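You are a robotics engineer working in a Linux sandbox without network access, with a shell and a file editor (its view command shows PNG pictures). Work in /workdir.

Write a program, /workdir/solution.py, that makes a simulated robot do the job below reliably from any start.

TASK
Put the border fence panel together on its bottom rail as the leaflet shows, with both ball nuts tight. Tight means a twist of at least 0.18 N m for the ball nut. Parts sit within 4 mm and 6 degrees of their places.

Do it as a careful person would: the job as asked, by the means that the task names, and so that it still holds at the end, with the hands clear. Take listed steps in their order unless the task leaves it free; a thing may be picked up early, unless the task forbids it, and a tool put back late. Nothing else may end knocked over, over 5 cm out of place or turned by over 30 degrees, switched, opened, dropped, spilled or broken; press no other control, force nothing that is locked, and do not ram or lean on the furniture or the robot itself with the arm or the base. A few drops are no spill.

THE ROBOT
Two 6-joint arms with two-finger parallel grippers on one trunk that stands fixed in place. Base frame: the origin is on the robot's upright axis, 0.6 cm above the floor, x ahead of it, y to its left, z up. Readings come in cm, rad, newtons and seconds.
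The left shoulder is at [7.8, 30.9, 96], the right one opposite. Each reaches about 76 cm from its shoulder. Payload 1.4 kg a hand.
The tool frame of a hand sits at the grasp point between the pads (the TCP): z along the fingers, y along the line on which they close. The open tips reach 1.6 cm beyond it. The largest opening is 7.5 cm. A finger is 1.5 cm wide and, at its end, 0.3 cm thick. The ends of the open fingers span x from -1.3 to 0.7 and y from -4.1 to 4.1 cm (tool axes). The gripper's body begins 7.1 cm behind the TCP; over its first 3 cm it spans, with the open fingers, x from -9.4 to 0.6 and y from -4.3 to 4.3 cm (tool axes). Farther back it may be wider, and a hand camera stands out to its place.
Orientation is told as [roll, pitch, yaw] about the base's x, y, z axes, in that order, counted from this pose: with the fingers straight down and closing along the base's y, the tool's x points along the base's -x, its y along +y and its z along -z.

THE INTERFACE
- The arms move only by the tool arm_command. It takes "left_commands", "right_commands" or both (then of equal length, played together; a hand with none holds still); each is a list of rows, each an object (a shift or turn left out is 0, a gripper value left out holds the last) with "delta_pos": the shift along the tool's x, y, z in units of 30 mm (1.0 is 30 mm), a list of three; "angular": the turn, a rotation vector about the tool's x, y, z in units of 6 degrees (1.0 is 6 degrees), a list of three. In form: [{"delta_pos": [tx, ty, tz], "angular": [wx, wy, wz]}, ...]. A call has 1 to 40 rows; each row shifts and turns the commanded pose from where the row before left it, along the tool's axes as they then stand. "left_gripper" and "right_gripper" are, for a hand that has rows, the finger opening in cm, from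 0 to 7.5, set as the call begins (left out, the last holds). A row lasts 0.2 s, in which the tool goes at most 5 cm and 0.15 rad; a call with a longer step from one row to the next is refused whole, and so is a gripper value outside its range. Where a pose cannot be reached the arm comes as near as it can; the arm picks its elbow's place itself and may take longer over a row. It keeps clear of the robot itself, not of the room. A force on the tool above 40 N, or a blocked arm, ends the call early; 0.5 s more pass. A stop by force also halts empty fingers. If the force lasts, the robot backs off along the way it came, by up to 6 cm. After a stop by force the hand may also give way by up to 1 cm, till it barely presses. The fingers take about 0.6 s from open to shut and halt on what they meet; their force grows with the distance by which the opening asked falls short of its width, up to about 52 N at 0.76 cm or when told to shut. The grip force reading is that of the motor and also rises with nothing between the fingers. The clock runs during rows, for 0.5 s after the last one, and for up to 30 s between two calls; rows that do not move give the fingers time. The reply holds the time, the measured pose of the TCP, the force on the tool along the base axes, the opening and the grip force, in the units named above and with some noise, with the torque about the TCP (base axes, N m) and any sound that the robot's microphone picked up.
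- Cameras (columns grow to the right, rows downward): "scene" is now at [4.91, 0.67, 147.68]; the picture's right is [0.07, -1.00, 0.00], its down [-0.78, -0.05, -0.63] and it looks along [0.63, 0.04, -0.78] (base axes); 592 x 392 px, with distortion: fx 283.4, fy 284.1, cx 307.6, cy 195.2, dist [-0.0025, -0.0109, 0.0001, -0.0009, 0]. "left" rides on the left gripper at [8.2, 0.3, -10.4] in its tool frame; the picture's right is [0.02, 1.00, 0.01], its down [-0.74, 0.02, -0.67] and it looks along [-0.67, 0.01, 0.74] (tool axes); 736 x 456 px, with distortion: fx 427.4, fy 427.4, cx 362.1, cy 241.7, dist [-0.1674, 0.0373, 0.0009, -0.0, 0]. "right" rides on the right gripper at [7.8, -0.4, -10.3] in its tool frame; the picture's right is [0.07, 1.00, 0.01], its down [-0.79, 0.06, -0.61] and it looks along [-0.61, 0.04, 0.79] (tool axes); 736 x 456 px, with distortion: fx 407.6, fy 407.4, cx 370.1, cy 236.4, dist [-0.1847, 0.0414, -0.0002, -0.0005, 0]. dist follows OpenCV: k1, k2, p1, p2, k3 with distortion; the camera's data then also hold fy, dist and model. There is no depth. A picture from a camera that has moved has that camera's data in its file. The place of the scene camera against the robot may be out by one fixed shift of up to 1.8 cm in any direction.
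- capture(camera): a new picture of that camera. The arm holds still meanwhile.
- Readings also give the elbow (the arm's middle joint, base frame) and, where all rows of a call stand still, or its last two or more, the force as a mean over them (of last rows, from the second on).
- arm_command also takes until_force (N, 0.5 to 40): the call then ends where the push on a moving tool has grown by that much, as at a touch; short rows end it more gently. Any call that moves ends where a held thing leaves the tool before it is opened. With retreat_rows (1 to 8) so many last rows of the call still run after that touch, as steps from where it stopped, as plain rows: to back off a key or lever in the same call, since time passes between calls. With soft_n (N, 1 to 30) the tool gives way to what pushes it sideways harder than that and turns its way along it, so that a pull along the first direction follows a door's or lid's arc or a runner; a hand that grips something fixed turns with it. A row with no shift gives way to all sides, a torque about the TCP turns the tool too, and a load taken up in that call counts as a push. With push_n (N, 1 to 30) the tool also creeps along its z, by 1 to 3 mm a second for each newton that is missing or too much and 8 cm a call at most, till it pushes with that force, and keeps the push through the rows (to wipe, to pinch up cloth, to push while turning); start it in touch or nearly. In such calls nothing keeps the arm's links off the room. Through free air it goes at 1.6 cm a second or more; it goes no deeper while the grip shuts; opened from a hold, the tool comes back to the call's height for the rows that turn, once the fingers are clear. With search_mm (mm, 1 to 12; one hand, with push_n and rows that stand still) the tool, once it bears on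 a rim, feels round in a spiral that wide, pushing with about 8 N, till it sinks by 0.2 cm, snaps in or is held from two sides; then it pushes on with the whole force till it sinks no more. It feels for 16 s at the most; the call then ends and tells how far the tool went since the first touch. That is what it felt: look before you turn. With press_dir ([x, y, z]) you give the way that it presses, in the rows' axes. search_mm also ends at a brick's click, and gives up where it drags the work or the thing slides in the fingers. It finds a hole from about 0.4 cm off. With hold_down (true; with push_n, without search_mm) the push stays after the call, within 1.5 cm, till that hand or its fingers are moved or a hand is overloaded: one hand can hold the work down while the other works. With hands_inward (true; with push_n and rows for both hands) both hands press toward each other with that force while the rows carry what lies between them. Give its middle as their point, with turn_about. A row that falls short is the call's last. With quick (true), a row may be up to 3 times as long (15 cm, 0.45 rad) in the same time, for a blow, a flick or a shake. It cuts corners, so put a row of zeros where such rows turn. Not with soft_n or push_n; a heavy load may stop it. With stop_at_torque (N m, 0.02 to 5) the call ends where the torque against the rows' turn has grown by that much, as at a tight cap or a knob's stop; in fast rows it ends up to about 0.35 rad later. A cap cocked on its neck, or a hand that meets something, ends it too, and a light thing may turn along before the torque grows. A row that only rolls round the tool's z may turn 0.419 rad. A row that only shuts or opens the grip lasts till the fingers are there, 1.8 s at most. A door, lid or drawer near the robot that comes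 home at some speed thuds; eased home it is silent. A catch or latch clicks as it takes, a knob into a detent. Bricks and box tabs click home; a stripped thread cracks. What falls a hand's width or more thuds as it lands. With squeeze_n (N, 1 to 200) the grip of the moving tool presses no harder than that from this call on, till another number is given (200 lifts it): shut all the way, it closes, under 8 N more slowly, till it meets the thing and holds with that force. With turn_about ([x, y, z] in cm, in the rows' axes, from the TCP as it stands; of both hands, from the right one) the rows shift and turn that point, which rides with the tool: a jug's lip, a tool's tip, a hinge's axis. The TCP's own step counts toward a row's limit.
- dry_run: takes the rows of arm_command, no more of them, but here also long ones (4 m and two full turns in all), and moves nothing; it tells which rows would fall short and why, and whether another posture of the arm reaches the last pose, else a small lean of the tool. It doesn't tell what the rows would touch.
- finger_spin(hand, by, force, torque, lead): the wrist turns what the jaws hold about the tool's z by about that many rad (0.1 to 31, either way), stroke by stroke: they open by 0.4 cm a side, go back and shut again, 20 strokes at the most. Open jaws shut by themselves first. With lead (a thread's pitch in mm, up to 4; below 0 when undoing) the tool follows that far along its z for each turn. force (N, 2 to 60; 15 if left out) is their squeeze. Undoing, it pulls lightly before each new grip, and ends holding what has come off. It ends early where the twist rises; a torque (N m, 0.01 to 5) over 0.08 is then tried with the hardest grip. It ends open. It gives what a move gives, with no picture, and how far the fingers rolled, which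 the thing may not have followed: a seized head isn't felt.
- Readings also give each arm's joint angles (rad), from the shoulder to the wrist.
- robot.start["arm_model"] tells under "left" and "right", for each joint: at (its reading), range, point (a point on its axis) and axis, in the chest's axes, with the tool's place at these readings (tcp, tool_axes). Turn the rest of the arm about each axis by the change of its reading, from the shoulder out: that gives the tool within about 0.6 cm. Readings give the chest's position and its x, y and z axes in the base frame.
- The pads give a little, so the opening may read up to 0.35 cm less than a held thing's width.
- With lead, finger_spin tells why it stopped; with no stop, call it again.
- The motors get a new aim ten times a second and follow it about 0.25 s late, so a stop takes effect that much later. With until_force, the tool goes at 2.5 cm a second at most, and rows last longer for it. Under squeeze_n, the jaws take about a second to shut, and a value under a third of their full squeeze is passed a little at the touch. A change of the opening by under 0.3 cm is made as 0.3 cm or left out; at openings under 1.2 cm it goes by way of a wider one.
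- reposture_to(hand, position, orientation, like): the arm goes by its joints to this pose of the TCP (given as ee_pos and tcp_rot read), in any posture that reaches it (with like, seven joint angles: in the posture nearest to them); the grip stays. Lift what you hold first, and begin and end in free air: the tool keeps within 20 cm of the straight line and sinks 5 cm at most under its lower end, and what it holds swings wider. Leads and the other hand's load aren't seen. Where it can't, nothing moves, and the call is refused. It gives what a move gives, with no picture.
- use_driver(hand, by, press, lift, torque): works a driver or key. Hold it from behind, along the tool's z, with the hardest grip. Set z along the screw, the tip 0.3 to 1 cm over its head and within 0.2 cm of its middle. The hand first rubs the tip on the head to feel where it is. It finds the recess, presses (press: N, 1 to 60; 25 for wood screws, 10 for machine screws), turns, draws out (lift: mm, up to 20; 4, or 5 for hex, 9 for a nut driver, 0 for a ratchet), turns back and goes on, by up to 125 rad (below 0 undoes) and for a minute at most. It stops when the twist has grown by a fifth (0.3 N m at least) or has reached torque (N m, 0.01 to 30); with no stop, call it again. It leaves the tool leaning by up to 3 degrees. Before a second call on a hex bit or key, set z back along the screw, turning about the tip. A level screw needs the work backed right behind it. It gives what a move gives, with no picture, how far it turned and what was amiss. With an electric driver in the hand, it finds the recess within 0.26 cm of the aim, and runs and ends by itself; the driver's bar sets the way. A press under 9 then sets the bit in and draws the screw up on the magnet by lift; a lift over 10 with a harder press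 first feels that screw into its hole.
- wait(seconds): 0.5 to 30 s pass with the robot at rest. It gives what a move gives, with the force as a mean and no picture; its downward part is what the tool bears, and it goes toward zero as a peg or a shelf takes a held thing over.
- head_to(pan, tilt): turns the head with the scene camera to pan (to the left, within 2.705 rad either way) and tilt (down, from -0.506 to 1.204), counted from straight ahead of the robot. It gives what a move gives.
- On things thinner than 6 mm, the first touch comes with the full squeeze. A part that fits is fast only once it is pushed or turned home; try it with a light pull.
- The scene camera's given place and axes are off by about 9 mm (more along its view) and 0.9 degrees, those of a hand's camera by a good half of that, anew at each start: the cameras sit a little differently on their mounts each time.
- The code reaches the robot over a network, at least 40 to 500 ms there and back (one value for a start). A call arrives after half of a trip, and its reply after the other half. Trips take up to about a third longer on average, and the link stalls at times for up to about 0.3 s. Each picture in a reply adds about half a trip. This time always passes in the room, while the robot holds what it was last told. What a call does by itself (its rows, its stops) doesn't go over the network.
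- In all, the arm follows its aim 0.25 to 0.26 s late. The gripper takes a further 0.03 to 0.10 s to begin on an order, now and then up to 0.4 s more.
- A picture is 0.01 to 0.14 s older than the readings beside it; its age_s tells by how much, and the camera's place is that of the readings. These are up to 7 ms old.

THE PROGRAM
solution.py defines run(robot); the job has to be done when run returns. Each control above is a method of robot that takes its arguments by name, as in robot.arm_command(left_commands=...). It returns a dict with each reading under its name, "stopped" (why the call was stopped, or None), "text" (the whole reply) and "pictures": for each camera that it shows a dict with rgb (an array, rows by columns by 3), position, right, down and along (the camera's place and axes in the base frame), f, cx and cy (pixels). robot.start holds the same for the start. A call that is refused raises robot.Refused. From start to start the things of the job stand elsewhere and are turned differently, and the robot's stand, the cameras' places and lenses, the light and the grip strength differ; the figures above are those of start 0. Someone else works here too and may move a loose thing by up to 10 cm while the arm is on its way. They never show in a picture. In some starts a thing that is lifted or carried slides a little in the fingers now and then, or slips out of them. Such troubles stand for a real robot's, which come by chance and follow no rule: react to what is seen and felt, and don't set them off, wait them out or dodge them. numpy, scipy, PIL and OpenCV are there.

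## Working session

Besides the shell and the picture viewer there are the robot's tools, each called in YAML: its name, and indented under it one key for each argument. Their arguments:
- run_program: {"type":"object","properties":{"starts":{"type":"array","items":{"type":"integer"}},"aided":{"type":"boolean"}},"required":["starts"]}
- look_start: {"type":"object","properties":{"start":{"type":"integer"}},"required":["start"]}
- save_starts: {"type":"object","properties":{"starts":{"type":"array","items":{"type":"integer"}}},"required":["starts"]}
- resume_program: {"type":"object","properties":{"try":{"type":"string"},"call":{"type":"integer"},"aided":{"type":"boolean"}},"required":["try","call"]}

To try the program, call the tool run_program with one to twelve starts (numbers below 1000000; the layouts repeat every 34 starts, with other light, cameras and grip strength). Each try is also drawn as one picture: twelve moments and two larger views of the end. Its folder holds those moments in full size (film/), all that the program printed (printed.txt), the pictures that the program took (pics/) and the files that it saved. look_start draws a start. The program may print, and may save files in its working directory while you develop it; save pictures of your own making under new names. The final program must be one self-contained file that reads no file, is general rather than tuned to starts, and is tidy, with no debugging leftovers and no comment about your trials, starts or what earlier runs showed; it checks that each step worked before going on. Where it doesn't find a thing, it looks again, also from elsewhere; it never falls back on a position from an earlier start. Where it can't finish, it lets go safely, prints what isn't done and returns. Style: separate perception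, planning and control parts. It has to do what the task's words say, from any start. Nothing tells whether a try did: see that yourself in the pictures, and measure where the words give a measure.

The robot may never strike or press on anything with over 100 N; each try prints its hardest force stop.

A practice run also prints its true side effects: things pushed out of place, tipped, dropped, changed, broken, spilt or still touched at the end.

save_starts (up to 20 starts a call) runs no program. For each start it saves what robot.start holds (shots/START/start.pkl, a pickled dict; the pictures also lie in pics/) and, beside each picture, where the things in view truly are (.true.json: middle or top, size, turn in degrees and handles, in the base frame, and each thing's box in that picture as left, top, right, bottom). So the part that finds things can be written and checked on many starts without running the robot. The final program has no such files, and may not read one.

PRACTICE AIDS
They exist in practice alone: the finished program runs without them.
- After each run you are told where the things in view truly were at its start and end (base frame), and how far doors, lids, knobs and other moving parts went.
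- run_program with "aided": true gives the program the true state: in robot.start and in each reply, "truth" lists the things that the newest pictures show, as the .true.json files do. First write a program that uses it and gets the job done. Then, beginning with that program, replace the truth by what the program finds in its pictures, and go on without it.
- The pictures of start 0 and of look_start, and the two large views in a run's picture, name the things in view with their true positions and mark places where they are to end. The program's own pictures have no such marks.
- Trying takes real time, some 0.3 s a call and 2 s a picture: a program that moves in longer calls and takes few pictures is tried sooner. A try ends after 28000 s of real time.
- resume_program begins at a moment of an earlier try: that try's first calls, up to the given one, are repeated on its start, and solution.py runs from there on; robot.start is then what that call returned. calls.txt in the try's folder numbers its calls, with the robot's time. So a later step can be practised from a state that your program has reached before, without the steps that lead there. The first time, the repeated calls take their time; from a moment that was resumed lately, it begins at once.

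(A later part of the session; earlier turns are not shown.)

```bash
    bud = [(3.1, 0.45), (3.5, 0.94), (3.8, 1.07), (4.2, 1.1), (4.6, 0.95), (5.2, 0.7), (6.0, 0.22)]
    return Shape().solid([(0, 1.0), (2.0, 1.0)]).solid(collar, sides=16).solid(bud, sides=24).finish()


def block_shape(half_length):
    return Shape().solid([(0, half_length, 2.0), (2.6, half_length, 2.0)]).finish()


@dataclass(frozen=True, eq=False)
class Kind:
    """A sort of part: its outline, its width in the grip and its turning symmetry."""
    name: str
    shape: Shape
    width: float
    period: float = QUARTER


BOTTOM_RAIL = Kind("bottom rail", bottom_rail_shape(), 3.2, np.pi)
SHOE = Kind("picket shoe", shoe_shape(), 2.8)
PLAIN = Kind("plain picket", picket_shape(PLAIN_LENGTH), 1.2)
TWISTED = Kind("twisted picket", picket_shape(TWISTED_LENGTH, (6.0, 15.0)), 1.2)
POST = Kind("end post", post_shape(), 2.0)
TOP_RAIL = Kind("punched top rail", top_rail_shape(), 2.5, np.pi)
NUT = Kind("ball nut", nut_shape(), 2 * BALL_RADIUS, 15 * DEG)
FINIAL = Kind("bud finial", finial_shape(), 2.0)
BARS = (PLAIN, TWISTED, POST)

# Sections of a finger: z, back x, front x, inner and outer y from the opening.
FINGER_SECTIONS = np.array([
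    (-7.0, -9.4, 0.8, 0.1, 2.0), (-4.3, -9.4, 0.8, 0.1, 2.0), (-3.2, -5.85, 0.70, 0.40, 1.49),
    (-2.0, -3.95, 0.67, 0.20, 1.0), (-0.9, -2.65, 0.65, 0.06, 0.65), (0.3, -1.55, 0.63, 0.0, 0.495),
    (1.48, -0.5, 0.6, 0.0, 0.29), (1.63, -0.35, 0.5, 0.04, 0.27)])
FULL_OPENING = 7.5


def hand_shape(opening):
    """The fingers, whose ends have an outline, and the body behind them."""
    shape = Shape()
    for side in (1, -1):
        rings = [ring(z, (front - back) / 2, (outer - inner) / 2, x=(front + back) / 2,
                      y=side * (opening + inner + outer) / 2) for z, back, front, inner, outer in FINGER_SECTIONS]
        shape.skin(rings[4:], foot=False).skin(rings[2:5], foot=False, head=False).skin(rings[:3], outline=False)
    return shape.solid([(-9, 5.1, 4.4), (-5.7, 5.1, 4.4)], outline=False, x=-4.3).finish()


def hand_spheres(opening, camera):
    """Rows of x, y, z and radius that cover the gripper and its camera, in tool axes."""
    spheres = []
    for z in (1.4, 0.7, 0.0, -0.9, -1.9, -3.0, -4.8):
        back, front, inner, outer = (np.interp(z, FINGER_SECTIONS[:, 0], c) for c in FINGER_SECTIONS[:, 1:].T)
        radius = outer / 2
        for x in np.linspace(back + radius, front - radius, max(2, round((front - back) / (0.6 + radius)))):
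            spheres += [(x, side * (opening / 2 + radius), z, radius) for side in (1, -1)]
    spheres += [(x, y, -7.6, 1.7) for x in np.linspace(-8, -0.8, 4) for y in (-2.9, 0, 2.9)]
    spheres += [(-4.4, 0, z, 3.2) for z in (-11, -14.5, -18)]
    housing = camera[:3, 3] - 2.0 * camera[:3, 2]
    spheres += [(*point, 0.8) for point in np.linspace((-1, 0, -12.5), housing, 8)[:-1]]
    return np.array(spheres + [(*housing, 1.9)])


# Link number, then x, y, z and radius in that link's axes.
LINK_SPHERES = np.array(
    [(1, 0, 0, z, 4.2) for z in (7, 14, 21, 27)] + [(2, x, 0, 6, 3.8) for x in (2, 8, 13.5, 19, 24.5)]
    + [(3, 3.5, 0, 3, 3.0), (3, 7.4, 0, 5.2, 3.5), (3, 7.4, 0, 7.5, 3.5)])
E
cat > 20_outline.py <<'E'


# =============================================================================
# Perception: fitting an outline to a picture
# =============================================================================

EDGE_NOISE = 0.6
OUTLINE_BIAS = 0.25
EDGE_DIRECTIONS = 12


class Picture:
    """A camera picture with its lens distortion taken out."""
    _maps = {}

    def __init__(self, shot):
        rows, columns = shot["rgb"].shape[:2]
        border = np.array((70, 30) if abs(shot["dist"][0]) > 0.05 else (0, 0))
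        self.focal = shot["f"]
        self.centre = border + (shot["cx"], shot["cy"])
        key = (shot["f"], shot["cx"], shot["cy"])
        if key not in self._maps:
            lens = np.array([[shot["f"], 0, shot["cx"]], [0, shot["fy"], shot["cy"]], [0, 0, 1]])
            ideal = np.array([[self.focal, 0, self.centre[0]], [0, self.focal, self.centre[1]], [0, 0, 1]])
            size = (int(columns + 2 * border[0]), int(rows + 2 * border[1]))
            u, v = cv2.initUndistortRectifyMap(lens, np.array(shot["dist"], float), None, ideal, size, cv2.CV_32FC1)
            self._maps[key] = u, v, (u > 3) & (u < columns - 4) & (v > 3) & (v < rows - 4)
        u, v, self.valid = self._maps[key]
        self.rgb = cv2.remap(np.asarray(shot["rgb"], np.float32), u, v, cv2.INTER_CUBIC,
                             borderMode=cv2.BORDER_REPLICATE).clip(0, 255)

    def project(self, points):
        return self.focal * points[..., :2] / np.maximum(points[..., 2:], 0.5) + self.centre

    def ray(self, pixels):
        plane = (np.asarray(pixels, float) - self.centre) / self.focal
        return unit(np.concatenate([plane, np.ones_like(plane[..., :1])], axis=-1))

    def shows(self, points):
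        column, row = np.round(self.project(points)).astype(int).T
        rows, columns = self.valid.shape
        return (points[:, 2] > 2) & self.valid[row.clip(0, rows - 1), column.clip(0, columns - 1)]

    def sample(self, pixels, image=None):
        return cv2.remap(self.rgb if image is None else image, pixels.astype(np.float32), None,
                         cv2.INTER_LINEAR, borderMode=cv2.BORDER_REPLICATE)

    def edge_maps(self, low, high):
        """For a window, how clearly an edge of each direction runs through each pixel."""
        patch = cv2.GaussianBlur(self.rgb[low[1]:high[1], low[0]:high[0]], (0, 0), 1.1)
        dx, dy = cv2.Sobel(patch, -1, 1, 0) / 8, cv2.Sobel(patch, -1, 0, 1) / 8
        xx, yy, xy = (dx * dx).mean(axis=2), (dy * dy).mean(axis=2), (dx * dy).mean(axis=2)
        strength = np.sqrt(xx + yy)
        ridge = strength / (cv2.dilate(strength, np.ones((3, 3))) + 1e-3)
        strength = ridge ** 2 * np.maximum(strength - 0.5, 0) / (strength + 1.5)
        doubled = np.arctan2(2 * xy, xx - yy)
        angles = np.arange(EDGE_DIRECTIONS, dtype=np.float32) * np.float32(2 * np.pi / EDGE_DIRECTIONS)
        return strength * np.maximum(np.cos(doubled - angles[:, None, None]), 0) ** 2

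    def find_edges(self, pixels, normals, reach):
        """Distance along each normal to the likeliest edge, and whether there is one."""
        steps = np.arange(-reach - 1.5, reach + 1.6, 0.5)
        line = pixels[:, None] + normals[:, None] * steps[:, None]
        tangents = normals[:, None, ::-1] * (-1, 1)
        profile = sum(self.sample(line + offset * tangents) for offset in (-1.5, -0.5, 0.5, 1.5)) / 4
        light = (profile / 100) ** 2.2
        slope = light[:, 4:] + light[:, 3:-1] - light[:, 1:-3] - light[:, :-4]
        size = norm(slope)
        contrast = norm(profile[:, 5:-1] - profile[:, 1:-5]) / np.sqrt(3)
        peak = (size[:, 1:-1] >= size[:, 2:]) & (size[:, 1:-1] > size[:, :-2]) & (contrast > 2.5)
        steps = steps[3:-3]
        darker_inside = np.where(slope[:, 1:-1].sum(axis=2) > 0, 1, 0.7)
        merit = peak * darker_inside * contrast / (contrast + 12) * np.exp(-0.5 * (steps / reach) ** 2)
        best, each = merit.argmax(axis=1), np.arange(len(pixels))
        before, at, after = (size[each, best + k] for k in range(3))
        distance = steps[best] + 0.25 * (before - after) / np.minimum(before - 2 * at + after, -1e-9)
        found = peak[each, best]
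        return np.where(found, distance, 0), found * np.clip((contrast[each, best] - 2) / 4, 0, 1)


def slab_crossings(origin, points, slabs, margin=0.0):
    """Where the rays from origin to the points enter and leave each solid; 1 is at the point."""
    speed = ((points - origin) @ SLAB_NORMALS.T)[:, None]
    speed = np.where(np.abs(speed) < 1e-9, 1e-9, speed)
    start = SLAB_NORMALS @ origin
    one, other = (slabs[:, 0] - margin - start) / speed, (slabs[:, 1] + margin - start) / speed
    return np.minimum(one, other).max(axis=2), np.maximum(one, other).min(axis=2)


class Screen:
    """What may stand between a camera and the thing it looks at, in the camera's axes."""

    def __init__(self, solids=(), spheres=None):
        self.solids = [(inverse(frame), slabs, margin) for frame, slabs, margin in solids]
        self.spheres = np.zeros((0, 4)) if spheres is None else spheres

    def hides(self, points):
        hidden = np.zeros(len(points), bool)
        for to_local, slabs, margin in self.solids:
            enter, leave = slab_crossings(to_local[:3, 3], apply(to_local, points), slabs, margin)
            hidden |= ((enter < leave) & (enter < 1) & (leave > 0)).any(axis=1)
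        centres, radii = self.spheres[:, :3], self.spheres[:, 3]
        along = np.clip(points @ centres.T / (norm(points) ** 2)[:, None], 0, 1)
        return hidden | (norm(along[..., None] * points[:, None] - centres) < radii).any(axis=1)


@dataclass
class Fit:
    """A fitted outline: evidence on [twist, log size] in information form, and its quality."""
    change: np.ndarray
    information: np.ndarray
    pull: np.ndarray
    support: float
    surprise: float
    count: int

    @property
    def merit(self):
        return self.support - 0.004 * self.surprise


class OutlineFitter:
    """Finds a shape in a picture near a predicted pose, within that pose's covariance."""

    def __init__(self, picture, shape, frame, size, covariance, screen):
        self.picture, self.shape, self.frame, self.size, self.screen = picture, shape, frame, size, screen
        spread, axes = np.linalg.eigh(covariance)
        self.root = axes * np.sqrt(np.maximum(spread, 1e-14))
        self.spacing = 4.0

    def placed(self, change):
        return self.frame @ from_twist(change), self.size * np.exp(change[6])

    def outline(self, change):
        """Visible outline points in the shape's own axes, and their picture normals."""
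        shape, (frame, size) = self.shape, self.placed(change)
        eye = inverse(frame)[:3, 3] / size
        facing = np.einsum("eij,ej->ei", shape.normals, unit(eye - shape.ends[:, 0]))
        edges = np.flatnonzero(np.where(shape.is_rim, facing[:, 0] > 0.25, facing.prod(axis=1) < 0))
        ends = self.picture.project(apply(frame, shape.ends[edges] * size))
        lengths = np.minimum(norm(ends[:, 1] - ends[:, 0]), 900) * np.where(shape.is_rim[edges], 1.5, 1) + 1e-6
        self.spacing = np.clip(lengths.sum() / 90, 1.2, 4.0)
        marks = np.r_[0, np.cumsum(lengths)]
        stations = np.arange(self.spacing / 2, marks[-1], self.spacing)
        index = np.searchsorted(marks, stations) - 1
        edges, length = edges[index], lengths[index]
        share = 0.5 + ((stations - marks[index]) / length - 0.5) * np.where(length > 6, 1 - 3 / length, 1)
        start, run = shape.ends[edges, 0], shape.ends[edges, 1] - shape.ends[edges, 0]
        points = start + share[:, None] * run
        rim = shape.is_rim[edges]
        outward = np.where(rim[:, None], shape.normals[edges, 1], shape.normals[edges].sum(axis=1))
        plane = unit(np.cross(run, start - eye))
        plane *= np.sign((plane * outward).sum(axis=1))[:, None]
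        beside = points + plane * (1.5 * norm(points - eye) / self.picture.focal)[:, None]
        enter, leave = slab_crossings(eye, beside, shape.slabs)
        crossed = (enter < leave) & (np.arange(len(shape.slabs)) != shape.owner[edges, None])
        keep = ~(crossed & ((enter < 1) | ~rim[:, None])).any(axis=1)
        seen = apply(frame, points * size)
        keep &= self.picture.shows(seen)
        keep[keep] = ~self.screen.hides(seen[keep])
        return points[keep], unit((plane[keep] @ frame[:3, :3].T)[:, :2])

    def flow(self, change, points):
        """Pixels of the points, and how they move with the whitened unknowns."""
        frame, size = self.placed(change)
        points = points * size
        seen = apply(frame, points)
        lens = np.zeros((len(points), 2, 3))
        lens[:, 0, 0] = lens[:, 1, 1] = 1
        lens[:, :, 2] = -seen[:, :2] / seen[:, 2:]
        slide = (lens * (self.picture.focal / seen[:, 2, None, None])) @ frame[:3, :3]
        rates = np.concatenate([slide, np.cross(points[:, None], slide), slide @ points[..., None]], axis=2)
        return self.picture.project(seen), rates @ self.root

    def coarse_guesses(self, points, normals):
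        """Random search over the covariance, on edge maps that get sharper each round."""
        some = np.unique(np.linspace(0, len(points) - 1, 90).astype(int))
        normals = normals[some]
        pixels, rates = self.flow(np.zeros(7), points[some])
        _, spread, ways = np.linalg.svd(np.einsum("ni,nik->nk", normals, rates), full_matrices=False)
        spread /= np.sqrt(len(some))
        if spread[0] < 0.8:
            return [np.zeros(7)]
        margin = 4 * norm(rates).max() + 8
        limit = np.array(self.picture.valid.shape[::-1])
        low = np.clip(pixels.min(axis=0) - margin, 0, limit - 8).astype(int)
        high = np.clip(pixels.max(axis=0) + margin, low + 8, limit).astype(int)
        maps = np.pad(self.picture.edge_maps(low, high), ((0, 0), (1, 1), (1, 1)))
        direction = np.round(np.arctan2(normals[:, 1], normals[:, 0]) / np.pi * EDGE_DIRECTIONS).astype(int)
        flat_rates = rates.reshape(-1, 7).T.astype(np.float32)

        def cells(blur):
            return np.prod(np.maximum(1, 3.5 * spread / (blur + 0.7)))

        blur = next((b for b in (0, 1, 2, 3, 4, 6) if cells(b) < 5000), 8)
        random = np.random.default_rng(0)
        guesses = random.normal(0, 1.3, (int(np.clip(4 * cells(blur), 200, 30000)), 7)) * (spread > 0.3 * blur + 0.2)
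        while True:
            wide = np.array([cv2.dilate(m, np.ones((2 * blur + 1,) * 2)) for m in maps])
            moved = ((guesses @ ways).astype(np.float32) @ flat_rates).reshape(len(guesses), -1, 2)
            spots = (moved + (pixels - low + 1.5).astype(np.float32)).astype(np.int32)
            merit = wide[direction % EDGE_DIRECTIONS, spots[..., 1].clip(0, wide.shape[1] - 1),
                         spots[..., 0].clip(0, wide.shape[2] - 1)].mean(axis=1) - 0.003 * norm(guesses) ** 2
            guesses = guesses[np.argsort(-merit)[:100]]
            if blur == 0:
                break
            stir = np.minimum(0.5 * (blur + 0.5) / (spread + 1e-9), 0.7) * (spread > 0.2)
            guesses = np.r_[guesses, np.repeat(guesses, 25, axis=0) + random.normal(0, 1, (2500, 7)) * stir]
            blur //= 2
        distinct = []
        for guess in guesses:
            if all(norm((guess - other) * spread) > 2.5 for other in distinct):
                distinct.append(guess)
        return [guess @ ways for guess in distinct[:3]]

    def refine(self, whitened):
        """Robust Gauss-Newton steps on the distances between outline and picture edges."""
        unknowns = np.r_[whitened, 0]
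        for step, reach in enumerate((4, 3, 2.5, 2, 2)):
            change = self.root @ unknowns[:7]
            if step in (0, 2):
                points, normals = self.outline(change)
                if len(points) < 12:
                    return None
            pixels, rates = self.flow(change, points)
            rates = np.c_[np.einsum("ni,nik->nk", normals, rates), np.full(len(points), OUTLINE_BIAS)]
            distance, trust = self.picture.find_edges(pixels, normals, reach)
            target = distance + rates @ unknowns
            for _ in range(4):
                miss = target - rates @ unknowns
                weight = trust / (1 + (miss / (0.4 * reach)) ** 2) ** 2 * self.spacing / (4 * EDGE_NOISE ** 2)
                information, pull = (rates.T * weight) @ rates, (rates.T * weight) @ target
                unknowns = np.linalg.solve(information + np.eye(8), pull)
        support = np.mean(trust * np.exp(-0.5 * ((target - rates @ unknowns) / 0.7) ** 4))
        via_bias = information[:7, 7] / (information[7, 7] + 1)
        information, pull = information[:7, :7] - np.outer(via_bias, information[7, :7]), pull[:7] - via_bias * pull[7]
        unroot = np.linalg.inv(self.root)
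        return Fit(self.root @ unknowns[:7], unroot.T @ information @ unroot, unroot.T @ pull,
                   support, unknowns @ unknowns, len(points))

    def fit(self):
        """The best fit, or None where too little of the shape is in view."""
        points, normals = self.outline(np.zeros(7))
        if len(points) < 20:
            return None
        fits = [self.refine(guess) for guess in self.coarse_guesses(points, normals)]
        return max(filter(None, fits), key=lambda fit: fit.merit, default=None)
E
cat > 30_belief.py <<'E'


# =============================================================================
# Perception: one Kalman filter over the arms, the cameras and the parts
# =============================================================================

JITTER = 0.0015
FIT_FLOOR = np.array([0.012, 0.012, 0.012, 0.001, 0.001, 0.001, 0.002])


class Frame:
    """An uncertain pose, in the world or riding on another frame."""

    def __init__(self, world, local, spread, parent=None):
        self.world, self.local, self.parent = world, local, parent
        self.slot = world.allot(self, spread)

    @property
    def pose(self):
        return self.local if self.parent is None else self.parent.pose @ self.local

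    def sensitivity(self):
        """This frame's twist for a unit error of each unknown of the filter."""
        if self.parent is None:
            rows = np.zeros((6, len(self.world.covariance)))
        else:
            rows = adjoint(inverse(self.local)) @ self.parent.sensitivity()
        rows[:, self.slot] += np.eye(6)
        return rows

    def correct(self, change):
        self.local = self.local @ from_twist(change)

    def loosen(self, spread, about=None):
        """Admits an unseen move, given as spreads in the axes of the world pose 'about'."""
        carry = np.eye(6) if about is None else adjoint(inverse(self.pose) @ about)
        self.world.covariance[self.slot, self.slot] += (carry * np.square(spread)) @ carry.T

    def reset(self, place, spread, about=None):
        self.local = place if self.parent is None else inverse(self.parent.pose) @ place
        self.world.covariance[self.slot, :] = self.world.covariance[:, self.slot] = 0
        self.loosen(spread, about)

    def ride_on(self, parent):
        place, rows = self.pose, self.sensitivity()
        self.parent, self.local = parent, place
        if parent is not None:
            self.local = inverse(parent.pose) @ place
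            rows -= adjoint(inverse(self.local)) @ parent.sensitivity()
        change = np.eye(len(self.world.covariance))
        change[self.slot] = rows
        self.world.covariance = change @ self.world.covariance @ change.T


class Part(Frame):
    """A part of the kit. Its seat is its place on the bottom rail, once it has one."""

    def __init__(self, world, kind, place, spread):
        super().__init__(world, place, spread)
        self.kind, self.seat = kind, None
        world.parts.append(self)

    @property
    def centre(self):
        return self.point(*self.kind.shape.centre)

    def point(self, x=0.0, y=0.0, z=0.0):
        return apply(self.pose, self.world.size * np.array([x, y, z]))


class Arm:
    """Where an arm truly is, given its readings and its estimated errors.

    Each joint is off by a constant, by sag under gravity, by flex under the
    motor's effort, by backlash, and by a little jitter that is new at each move.
    """

    def __init__(self, world, name, reply, shot):
        self.world, self.name = world, name
        self.nominal_foot = shift(6, 30 * SIDES[name], 96)
        self.foot = Frame(world, self.nominal_foot, np.zeros(6))
        self.foot.loosen([1.2, 0.8, 0.6, 0.012, 0.015, 0.005], shift(40, 15 * SIDES[name], 78))
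        self.errors = np.array([[0] * 6, [0, 0, 0, 0.008, 0.008, 0], [-0.06] * 6, [-0.002] * 6, [0] * 6], float)
        self.slot = world.allot(self, np.ravel([
            [0.01, 0.01, 0.012, 0.045, 0.03, 0.035], [0, 0.001, 0.002, 0.014, 0.014, 0.014],
            [0.06] * 6, [0.002] * 6, [JITTER] * 6]))
        self.command = None
        self.read(reply)
        axes = Rotation.from_matrix(np.array([shot["right"], shot["down"], shot["along"]]).T).as_matrix()
        mount = inverse(self.nominal_foot @ forward(self.joints)) @ pose(axes, shot["position"])
        self.camera = Frame(world, mount, [0.45, 0.45, 0.55, 0.005, 0.005, 0.005], self)

    def read(self, reply):
        axes = Rotation.from_euler("xyz", reply[f"{self.name}_tcp_rot"]).as_matrix()
        tool = inverse(self.nominal_foot) @ pose(axes, reply[f"{self.name}_ee_pos"]) @ FINGERS_DOWN
        side, raw = SIDES[self.name], reply[f"{self.name}_joint angles"]
        joints = np.array([-side * raw[0], raw[1], raw[3] - QUARTER, raw[4], side * (raw[5] - QUARTER), -side * raw[6]])
        finer = solve_joints(tool)
        if np.abs(finer - joints).max() < 0.005:
            joints = finer
        if self.command is None:
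            self.command = joints
        else:
            self._renew_jitter(np.abs(joints - self.joints))
        self.joints = joints
        self.opening = reply[f"{self.name}_finger_gap"]
        self.force = np.array(reply.get(f"{self.name}_mean force", reply[f"{self.name}_ft_force"]))
        self.moment = np.array(reply[f"{self.name}_moment"])

    def _renew_jitter(self, travel):
        kept = np.exp(-np.maximum(travel - 0.001, 0) / 0.08)
        slot = np.arange(self.slot.stop - 6, self.slot.stop)
        covariance = self.world.covariance
        covariance[slot, :] *= kept[:, None]
        covariance[:, slot] *= kept
        covariance[slot, slot] += (1 - kept ** 2) * JITTER ** 2
        self.errors[4] *= kept

    @staticmethod
    def _error_terms(joints, effort):
        sag, ones = gravity_torques(joints), np.ones_like(joints)
        return np.stack([ones, sag, effort * ones, np.tanh(effort / 0.004 - sag / 0.05), ones], axis=-2)

    def deviation(self, joints, effort=0.0):
        return (self._error_terms(joints, effort) * self.errors).sum(axis=-2)

    def links(self, joints, effort=0.0):
        return self.foot.pose @ link_frames(joints + self.deviation(joints, effort))

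    @property
    def effort(self):
        return np.clip(self.command - self.joints, -0.08, 0.08)

    @property
    def pose(self):
        return self.links(self.joints, self.effort)[6]

    @property
    def load(self):
        return next((part for part in self.world.parts if part.parent is self), None)

    def solve(self, tool):
        """The joint readings at which the tool truly has this pose."""
        true = solve_joints(inverse(self.foot.pose) @ tool)
        return true - self.deviation(true)

    def sensitivity(self):
        links = self.links(self.joints, self.effort)
        rows = adjoint(inverse(links[6]) @ self.foot.pose) @ self.foot.sensitivity()
        twists = joint_twists(links, links[6])
        rows[:, self.slot] = np.hstack([twists * term for term in self._error_terms(self.joints, self.effort)])
        return rows

    def correct(self, change):
        self.errors += change.reshape(self.errors.shape)

    def spheres(self, joints, opening, cargo=None):
        """Centres and radii of spheres that cover the arm, and a cargo given in tool axes."""
        hand = hand_spheres(opening, self.camera.local)
        if cargo is not None:
            hand = np.r_[hand, cargo]
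        links = self.links(joints)
        frames = links[..., LINK_SPHERES[:, 0].astype(int), :3, :]
        on_links = np.einsum("...kij,kj->...ki", frames[..., :3], LINK_SPHERES[:, 1:4]) + frames[..., 3]
        on_hand = hand[:, :3] @ np.swapaxes(links[..., 6, :3, :3], -1, -2) + links[..., 6, None, :3, 3]
        return np.concatenate([on_links, on_hand], axis=-2), np.r_[LINK_SPHERES[:, 4], hand[:, 3]]


class KitSize:
    """The factor by which all parts differ from their nominal size."""

    def __init__(self, world):
        self.value = 1.0
        self.slot = world.allot(self, [0.04])

    def correct(self, change):
        self.value *= np.exp(change[0])


class World:
    """All that is known about where things are, with one joint covariance."""

    def __init__(self):
        self.covariance = np.zeros((0, 0))
        self.members, self.parts, self.fixtures = [], [], []
        self.arms, self.head, self.rail = {}, None, None
        self.kit = KitSize(self)

    @property
    def size(self):
        return self.kit.value

    @property
    def bench(self):
        return self.rail.pose[2, 3]

    def allot(self, member, spread):
        start = len(self.covariance)
        self.covariance = np.pad(self.covariance, (0, len(spread)))
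        self.covariance[start:, start:] = np.diag(np.square(spread))
        self.members.append(member)
        return slice(start, start + len(spread))

    def other(self, arm):
        return next(each for each in self.arms.values() if each is not arm)

    def of_kind(self, *kinds):
        return [part for part in self.parts if part.kind in kinds]

    def on_rail(self, x, z):
        return self.rail.pose @ shift(x * self.size, 0, z * self.size)

    def absorb(self, rows, information, pull):
        """Kalman update by evidence, in information form, on rows @ error."""
        cross = self.covariance @ rows.T
        gain = cross @ np.linalg.inv(np.eye(len(rows)) + information @ rows @ cross)
        self.covariance -= gain @ information @ cross.T
        self.covariance = (self.covariance + self.covariance.T) / 2
        change = gain @ pull
        for member in self.members:
            member.correct(change[member.slot])

    def constrain(self, rows, misses, spreads):
        weights = np.diag(1 / np.square(spreads))
        self.absorb(np.atleast_2d(rows), weights, weights @ misses)

    @staticmethod
    def relative_rows(frame, reference):
        """The twist of a frame against a reference frame, for each unknown of the filter."""
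        return frame.sensitivity() - adjoint(inverse(frame.pose) @ reference.pose) @ reference.sensitivity()

    def doubt(self, frame, reference, point):
        """Covariance, in world axes, of a point riding on a frame, against a reference frame."""
        rows = (adjoint(shift(*-point) @ frame.pose) @ self.relative_rows(frame, reference))[:3]
        return rows @ self.covariance @ rows.T

    def screen(self, eye, owner, ignore=()):
        """What may block the view from the pose 'eye' of a camera on the arm 'owner'."""
        to_eye = inverse(eye)
        solids = [(to_eye @ part.pose, part.kind.shape.slabs * self.size, 0.06)
                  for part in self.parts if part not in ignore]
        solids += [(to_eye @ each.pose, each.shape.slabs, 0.1) for each in self.fixtures if each.opaque]
        spheres = [np.zeros((0, 4))]
        for arm in self.arms.values():
            hand = inverse(arm.camera.local) if arm is owner else to_eye @ arm.pose
            if arm not in ignore:
                solids.append((hand, hand_shape(arm.opening).slabs, 0.1 if arm is owner else 0.3))
            if arm is not owner:
                centres, radii = arm.spheres(arm.joints, arm.opening)
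                spheres.append(np.c_[apply(to_eye, centres), radii + 0.3][radii > 0.78])
        return Screen(solids, np.vstack(spheres))

    def match(self, picture, camera, thing):
        """Fits a part, or an arm's fingers, to a picture. Changes nothing."""
        is_part = isinstance(thing, Part)
        rows = np.r_[self.relative_rows(thing, camera), np.zeros((1, len(self.covariance)))]
        rows[6, self.kit.slot] = is_part
        shape, size = (thing.kind.shape, self.size) if is_part else (hand_shape(thing.opening), 1.0)
        covariance = rows @ self.covariance @ rows.T + np.diag(FIT_FLOOR ** 2)
        screen = self.screen(camera.pose, camera.parent, [thing])
        return rows, OutlineFitter(picture, shape, inverse(camera.pose) @ thing.pose, size, covariance, screen).fit()

    def accept(self, rows, fit):
        soften = np.linalg.inv(np.eye(7) + fit.information * FIT_FLOOR ** 2)
        self.absorb(rows, soften @ fit.information, soften @ fit.pull)

    def measure(self, picture, camera, thing, support=0.55):
        """Updates the filter by a sighting. True if seen, False if missing, None if out of view."""
        rows, fit = self.match(picture, camera, thing)
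        if fit is None:
            return None
        if fit.merit < support:
            return False
        self.accept(rows, fit)
        return True
E
cd .. && cat > build.py <<'E'
import glob,sys,os
src=''.join(open(f).read() for f in sorted(glob.glob('/workdir/dev/src/*.py')))
open('/workdir/dev/sol.py','w').write(src)
if len(sys.argv)>1:
    if sys.argv[1]=='final': open('/workdir/solution.py','w').write(src)
    else: open('/workdir/solution.py','w').write(src+'\n'+open('/workdir/dev/hooks.py').read()+'\n'+open('/workdir/dev/'+sys.argv[1]).read())
E
cat > t1.py <<'E'
# offline test of the filter on the recorded calibration runs
import sys,pickle,time
from sol import *
import base
np.set_printoptions(precision=3,suppress=True,linewidth=170)
run,st=sys.argv[1:3]
d=pickle.load(open(f'../runs/{run}/data.pkl','rb'));s=pickle.load(open(f'../shots/{st}/start.pkl','rb'))
import json
tr=json.load(open(f'../shots/{st}/pics/000_scene.true.json'))['things']
w=World()
for h in SIDES: w.arms[h]=Arm(w,h,s,s['pictures'][h])
K={k.name:k for k in(BOTTOM_RAIL,SHOE,PLAIN,TWISTED,POST,TOP_RAIL,NUT,FINIAL)}
for t in tr:
    T=shift(*t['centre'][:2],t['foot_top_z'][0])@turn(Z,t['yaw']*DEG)
    p=Part(w,K[t['name']],T,[.05,.05,.05,.001,.001,.01] if t['name']=='bottom rail' else [.5,.5,.3,.01,.01,.1]);p.T0=T
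w.rail=w.parts[0]
for i,p in enumerate(d['pics']):
    if p['cam']=='scene':continue
    for h,a in w.arms.items(): a.read(p['r']);a.command=a.joints
    a=w.arms[p['cam']];a.command=base.ik(p['cam'],p['cmd']);pic=Picture(p);t=time.time();o=[]
    for th in ([a] if i%4==0 else [])+w.parts:
        rows,f=w.match(pic,a.camera,th)
        if f:
            o.append('%s %.2f/%.0f'%(getattr(getattr(th,'kind',0),'name','hand').replace('picket ','')[:2],f.support,f.surprise))
            if f.merit>.55:w.accept(rows,f)
    print(i,'%.1fs %.3f'%(time.time()-t,w.size),' '.join(o))
for p in w.parts: print(p.kind.name,to_twist(inverse(p.T0)@p.pose))
for a in w.arms.values():print(a.errors,to_twist(inverse(a.nominal_foot)@a.foot.pose))
E
python3 build.py && python3 t1.py 006_start0 0
```

```text
0 0.8s 0.972 ha 0.88/6 bo 0.78/1 sh 0.00/0 bu 0.56/1 sh 0.00/0 tw 0.68/4 bu 0.00/0 sh 0.06/0 tw 0.58/3 bu 0.13/1 pl 0.82/13 en 0.29/7 en 0.71/8 pu 0.28/41
1 1.2s 0.972 bo 0.00/0 pl 0.00/0 bu 0.00/0 tw 0.09/3 tw 0.02/0 bu 0.00/0 sh 0.00/0 pl 0.00/0 en 0.00/0 pu 0.00/0
2 0.6s 0.985 bo 0.99/4 sh 0.85/10 bu 0.03/0 sh 0.85/8 sh 0.70/5 bu 0.00/0 sh 0.58/1 pl 0.72/10 bu 0.97/0 en 0.73/6 en 0.55/1 pu 0.02/6
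3 0.4s 0.986 bo 0.99/3 pl 0.72/1 bu 0.49/2 sh 0.83/6 bu 0.00/0 sh 0.86/7 bu 0.12/1 sh 0.22/2 bu 0.99/0 en 0.53/13 en 0.08/1 pu 0.41/41
4 0.7s 0.988 ha 0.96/2 bo 0.80/1 sh 0.88/4 bu 0.00/0 sh 0.79/9 sh 0.79/7 tw 0.26/2 bu 0.00/0 pl 0.44/1 bu 0.91/1 en 0.53/10 pu 0.00/13
5 0.2s 0.989 bo 0.98/2 sh 0.00/0 bu 0.96/2 sh 0.11/1 tw 0.41/0 bu 0.18/0 tw 0.22/9 bu 0.92/0 pl 0.82/6 bu 0.74/4 en 0.27/2 en 0.74/18 pu 0.95/15
6 0.2s 0.989 bo 0.98/3 sh 0.80/4 bu 0.03/3 sh 0.84/3 sh 0.87/9 bu 0.00/0 en 0.51/3 en 0.46/1 pu 0.30/60
7 0.2s 0.991 bo 0.93/1 sh 0.17/3 pl 0.21/0 bu 0.91/1 sh 0.82/8 tw 0.91/21 bu 0.06/1 sh 0.86/9 tw 0.78/11 bu 0.98/2 pl 0.74/23 bu 0.93/2 en 0.14/1 en 0.38/24 pu 0.88/31
8 0.3s 0.992 ha 0.95/1 bo 0.99/3 sh 0.12/1 pl 0.09/1 sh 0.86/12 tw 0.24/7 bu 0.00/0 sh 0.99/19 tw 0.27/14 bu 0.48/1 pl 0.50/3 en 0.43/37 en 0.59/14 pu 0.64/4
9 0.3s 0.994 bo 0.93/4 sh 0.73/2 pl 0.87/7 sh 0.72/14 tw 0.43/0 bu 0.00/0 sh 0.81/14 tw 0.52/2 bu 0.47/5 sh 0.06/0 pl 0.48/3 bu 0.93/5 en 0.55/8 en 0.37/51 pu 0.64/6
10 0.4s 0.994 bo 0.96/3 sh 0.84/5 pl 0.99/5 bu 0.03/4 sh 0.87/7 tw 0.55/2 bu 0.00/0 sh 0.89/14 bu 0.00/0 en 0.56/14 en 0.60/16 pu 0.38/9
11 0.8s 0.994 bo 0.97/4 sh 0.00/0 pl 0.00/0 bu 0.78/0 tw 0.04/0 bu 0.95/0 tw 0.00/0 sh 0.00/0 pl 0.04/1 bu 0.96/4 en 0.00/0 en 0.02/1 pu 0.87/1
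12 0.4s 0.993 ha 0.95/1 bo 0.88/1 sh 0.02/3 bu 0.91/1 sh 0.03/2 tw 0.00/0 tw 0.00/0 bu 0.97/0 pl 0.00/0 bu 0.93/2 en 0.00/0 pu 0.83/1
13 0.6s 0.993 bo 0.86/1 sh 0.90/6 bu 0.00/0 sh 0.84/11 sh 0.79/6 tw 0.26/0 bu 0.00/0 pl 0.38/2 pu 0.00/0
14 0.3s 0.991 bo 0.99/2 sh 0.89/2 bu 0.00/0 sh 0.85/9 tw 0.59/0 sh 0.80/4 tw 0.70/1 bu 0.00/0 pl 0.66/16 bu 0.93/0 en 0.27/5 pu 0.35/11
15 0.3s 0.991 bo 0.99/5 sh 0.98/1 pl 0.93/6 bu 0.31/0 sh 0.82/6 tw 0.68/6 bu 0.00/0 sh 0.88/11 bu 0.44/2 sh 0.25/0 en 0.37/12 en 0.71/33 pu 0.61/2
16 0.2s 0.991 ha 0.91/0 bo 0.99/6 sh 0.03/4 pl 0.02/1 bu 0.93/2 sh 0.84/8 tw 0.02/0 bu 0.00/0 sh 0.99/16 tw 0.10/0 bu 0.98/1 pl 0.47/39 bu 0.90/2 en 0.12/2 en 0.17/5 pu 0.93/1
17 0.4s 0.992 bo 0.84/5 sh 0.00/0 pl 0.01/0 bu 0.85/1 sh 0.00/0 tw 0.00/0 bu 0.00/0 sh 0.00/0 tw 0.00/0 bu 0.96/3 pl 0.00/0 bu 0.00/0 en 0.01/0 en 0.01/0 pu 0.67/6
18 0.2s 0.991 bo 0.96/3 sh 0.41/4 pl 0.00/0 sh 0.83/9 tw 0.01/0 bu 0.00/0 sh 0.87/10 tw 0.16/6 bu 0.96/4 pl 0.59/30 bu 0.96/5 en 0.09/1 en 0.08/0 pu 0.99/1
19 0.2s 0.992 bo 0.98/2 pl 0.47/2 sh 0.85/2 tw 0.17/1 bu 0.00/0 sh 0.67/24 tw 0.24/2 pl 0.51/3 bu 0.93/9 en 0.21/1 en 0.46/13 pu 0.69/1
20 0.2s 0.991 ha 0.97/0 bo 0.95/6 sh 0.00/0 pl 0.02/0 bu 0.95/6 sh 0.86/11 tw 0.11/2 bu 0.00/0 sh 0.86/12 tw 0.16/4 bu 0.97/4 pl 0.64/25 bu 0.98/4 en 0.08/0 en 0.18/0 pu 0.98/2
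21 0.2s 0.991 bo 0.95/1 pl 0.00/0 bu 0.03/0 sh 0.86/5 tw 0.01/0 bu 0.00/0 sh 0.90/12 tw 0.01/0 pl 0.02/1 bu 0.94/1 en 0.02/0 en 0.02/1 pu 0.77/14
22 0.3s 0.991 bo 0.58/6 pl 0.00/0 tw 0.00/0 tw 0.00/0 sh 0.49/6 pl 0.00/0 bu 0.97/11 en 0.02/0 en 0.01/0
23 0.2s 0.991 bo 0.93/11 pl 0.05/0 tw 0.04/0 tw 0.04/0 pl 0.02/0 bu 0.85/1 en 0.05/2 en 0.05/1 pu 0.86/1
24 0.2s 0.991 ha 0.91/1 bo 0.98/11 pl 0.00/0 tw 0.00/0 bu 0.16/1 sh 0.75/18 tw 0.01/0 pl 0.34/32 bu 0.97/2 en 0.06/0 en 0.04/0 pu 1.00/5
25 1.0s 0.991 bo 0.06/6 pl 0.00/0 sh 0.00/0 tw 0.00/0 bu 0.97/5 sh 0.00/0 tw 0.00/0 bu 1.00/10 pl 0.00/0 bu 0.00/0 en 0.00/0 en 0.00/0 pu 0.98/5
26 0.1s 0.991 bo 0.98/3 pl 0.04/0 tw 0.01/0 bu 0.30/6 sh 0.80/19 tw 0.00/0 pl 0.22/17 bu 0.98/6 en 0.04/0 en 0.05/1 pu 1.00/5
27 1.3s 0.991 bo 0.01/0 sh 0.00/0 pl 0.00/0 bu 0.99/3 sh 0.00/0 tw 0.00/0 sh 0.00/0 tw 0.00/0 bu 0.98/3 sh 0.00/0 pl 0.00/0 bu 0.00/0 en 0.00/0 en 0.00/0 pu 0.98/2
28 0.3s 0.991 ha 0.91/11 bo 0.95/1 sh 1.00/10 pl 0.96/2 bu 0.13/0 sh 0.86/4 sh 0.88/2 tw 0.46/4 bu 0.90/1 sh 0.83/7 pl 0.26/3 bu 0.94/3 en 0.69/9 en 0.31/13 pu 0.78/1
29 0.2s 0.991 bo 0.99/2 pl 0.00/0 sh 0.95/2 sh 0.89/6 sh 0.00/0 pl 0.61/3 en 0.00/0 en 0.05/1 pu 0.92/1
30 0.1s 0.991 bo 0.98/2 sh 0.00/0 bu 0.96/1 sh 0.05/0 tw 0.74/0 bu 0.98/5 pl 0.71/3 bu 0.95/2 en 0.05/0 pu 0.88/1
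31 0.3s 0.991 bo 0.96/1 bu 0.86/0 sh 0.12/1 tw 0.00/0 bu 0.86/1 pl 0.00/0 bu 0.90/1 en 0.00/0 pu 0.85/1
32 0.2s 0.991 ha 0.93/1 bo 0.92/3 bu 0.86/0 sh 0.07/2 bu 0.95/0 sh 0.97/0 bu 0.88/0 pl 0.00/0 bu 0.98/2 pu 0.89/1
33 0.4s 0.991 bo 0.98/3 sh 0.00/0 pl 0.00/0 sh 0.05/1 bu 0.98/1 sh 0.00/0 bu 0.98/8 en 0.00/0 en 0.00/0 pu 0.93/0
34 0.2s 0.991 bo 0.93/3 sh 0.00/0 bu 0.86/0 sh 0.02/0 bu 0.94/3 pl 0.74/3 bu 0.99/4 pu 0.86/0
35 0.7s 0.991 bo 0.95/1 sh 0.00/0 pl 0.00/0 bu 0.92/1 tw 0.00/0 sh 0.00/0 bu 0.95/4 en 0.00/0 en 0.00/0 pu 0.89/1
36 0.4s 0.991 ha 0.94/1 bo 0.96/1 sh 0.00/0 bu 0.87/0 sh 0.02/1 bu 0.91/0 sh 0.02/1 bu 0.97/4 en 0.00/0 pu 0.85/1
37 0.4s 0.991 bo 0.97/2 sh 0.00/0 pl 0.00/0 bu 0.89/1 bu 0.97/0 tw 0.00/0 pl 0.00/0 bu 0.89/2 en 0.00/0 en 0.00/0 pu 0.85/0
38 0.3s 0.991 bo 0.97/6 sh 0.00/0 sh 0.08/2 tw 0.00/0 bu 0.98/1 sh 0.00/0 pl 0.30/2 bu 0.92/5 en 0.00/1 en 0.00/0 pu 0.87/1
39 0.6s 0.991 bo 0.93/3 sh 0.00/0 pl 0.00/0 tw 0.01/0 bu 0.92/0 tw 0.00/0 sh 0.00/0 pl 0.02/0 bu 0.97/4 en 0.00/0 en 0.00/0 pu 0.85/2
40 0.7s 0.990 ha 0.95/1 bo 0.98/3 sh 0.00/0 bu 0.87/1 tw 0.00/0 bu 0.96/1 tw 0.00/0 sh 0.00/0 pl 0.00/0 bu 0.92/3 en 0.00/0 en 0.00/0 pu 0.85/1
41 0.3s 0.990 bo 0.96/1 sh 0.00/0 bu 0.92/0 sh 0.03/1 bu 0.99/0 sh 0.00/0 bu 0.96/1 en 0.00/0 en 0.00/0 pu 0.90/0
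42 0.2s 0.991 bo 0.98/1 sh 0.04/0 pl 0.01/0 sh 0.98/18 bu 0.77/2 sh 0.88/5 sh 0.00/0 pl 0.29/0 en 0.01/0
43 0.1s 0.991 sh 0.09/0 sh 0.88/10 sh 0.96/9 pl 0.06/2 bu 0.88/5 pu 0.02/0
44 0.1s 0.991 ha 0.92/0 bo 0.84/3 sh 0.66/17 sh 0.75/15 bu 0.63/14 sh 0.79/6 pl 0.40/29 en 0.07/1
45 0.2s 0.991 bo 0.96/5 pl 0.94/55 bu 0.81/0 sh 0.52/0 tw 0.76/26 sh 0.85/8 tw 0.29/0 bu 0.78/1 sh 0.69/7 pl 0.90/4 bu 0.87/4 en 0.64/23 en 0.34/25 pu 0.81/0
46 0.2s 0.991 bo 0.86/4 sh 0.12/0 pl 0.66/12 bu 0.72/3 tw 0.87/5 tw 0.69/11 sh 0.04/1 pl 0.36/2 en 0.68/18 en 0.25/8 pu 0.87/4
47 0.2s 0.991 bo 0.97/2 sh 0.07/0 pl 0.71/6 tw 0.45/7 sh 0.65/4 pl 0.07/0 en 0.13/8 en 0.56/33
48 0.2s 0.991 ha 0.68/2 bo 0.01/0 sh 0.03/0 pl 0.96/6 tw 0.91/4 tw 0.89/12 pl 0.72/38 en 0.27/14 en 0.36/11
49 0.1s 0.991 bo 0.09/0 pl 0.88/4 tw 0.94/8 tw 0.95/6 pl 0.75/48
50 0.1s 0.991 bo 0.07/0 pl 0.88/13 tw 0.94/13 tw 0.94/5 pl 0.72/17
51 0.1s 0.991 bo 0.06/1 pl 0.87/6 tw 0.92/15 tw 0.94/6 pl 0.85/27
bottom rail [-0.09   0.056 -0.037 -0.001 -0.001  0.003]
picket shoe [ 0.212 -0.124 -0.024 -0.006 -0.002 -0.001]
plain picket [ 0.193 -0.212 -0.051  0.003  0.001  0.031]
bud finial [-0.026  0.005 -0.042 -0.001 -0.013 -0.007]
picket shoe [ 0.072  0.23  -0.011  0.004 -0.001 -0.001]
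twisted picket [ 0.186 -0.255 -0.111  0.     0.001 -0.009]
bud finial [ 0.087 -0.101  0.056 -0.005 -0.    -0.011]
picket shoe [ 0.096 -0.23  -0.008 -0.008 -0.002 -0.007]
twisted picket [-0.227  0.31  -0.019  0.002 -0.001 -0.02 ]
bud finial [ 0.013 -0.049 -0.019 -0.001 -0.002  0.007]
picket shoe [ 0.125  0.243 -0.031  0.006 -0.006  0.004]
plain picket [ 0.135 -0.252 -0.091  0.     0.001 -0.045]
bud finial [ 0.027 -0.158 -0.018  0.002 -0.001 -0.008]
end post [-1.23   0.049 -0.035  0.006 -0.007  0.055]
end post [-1.015  0.933  0.617 -0.003 -0.003 -0.16 ]
punched top rail [-0.052 -0.024  0.899  0.033  0.053 -0.009]
[[-0.002  0.001  0.001 -0.007  0.002 -0.003]
 [ 0.     0.001 -0.     0.004  0.009  0.001]
 [-0.05  -0.089 -0.09  -0.095 -0.02  -0.092]
 [-0.001 -0.002 -0.002 -0.003 -0.002 -0.002]
 [ 0.     0.    -0.001 -0.001  0.001  0.001]] [-0.069  0.287 -0.228 -0.    -0.021 -0.001]
[[-0.004  0.003  0.006  0.044  0.008 -0.021]
 [ 0.     0.001 -0.001  0.008  0.017 -0.002]
 [-0.032 -0.104 -0.099 -0.156 -0.04  -0.086]
 [-0.003 -0.002 -0.002 -0.002 -0.001 -0.001]
 [-0.001  0.001  0.     0.    -0.001 -0.001]] [ 1.122  0.292 -0.261 -0.003 -0.018 -0.001]
```

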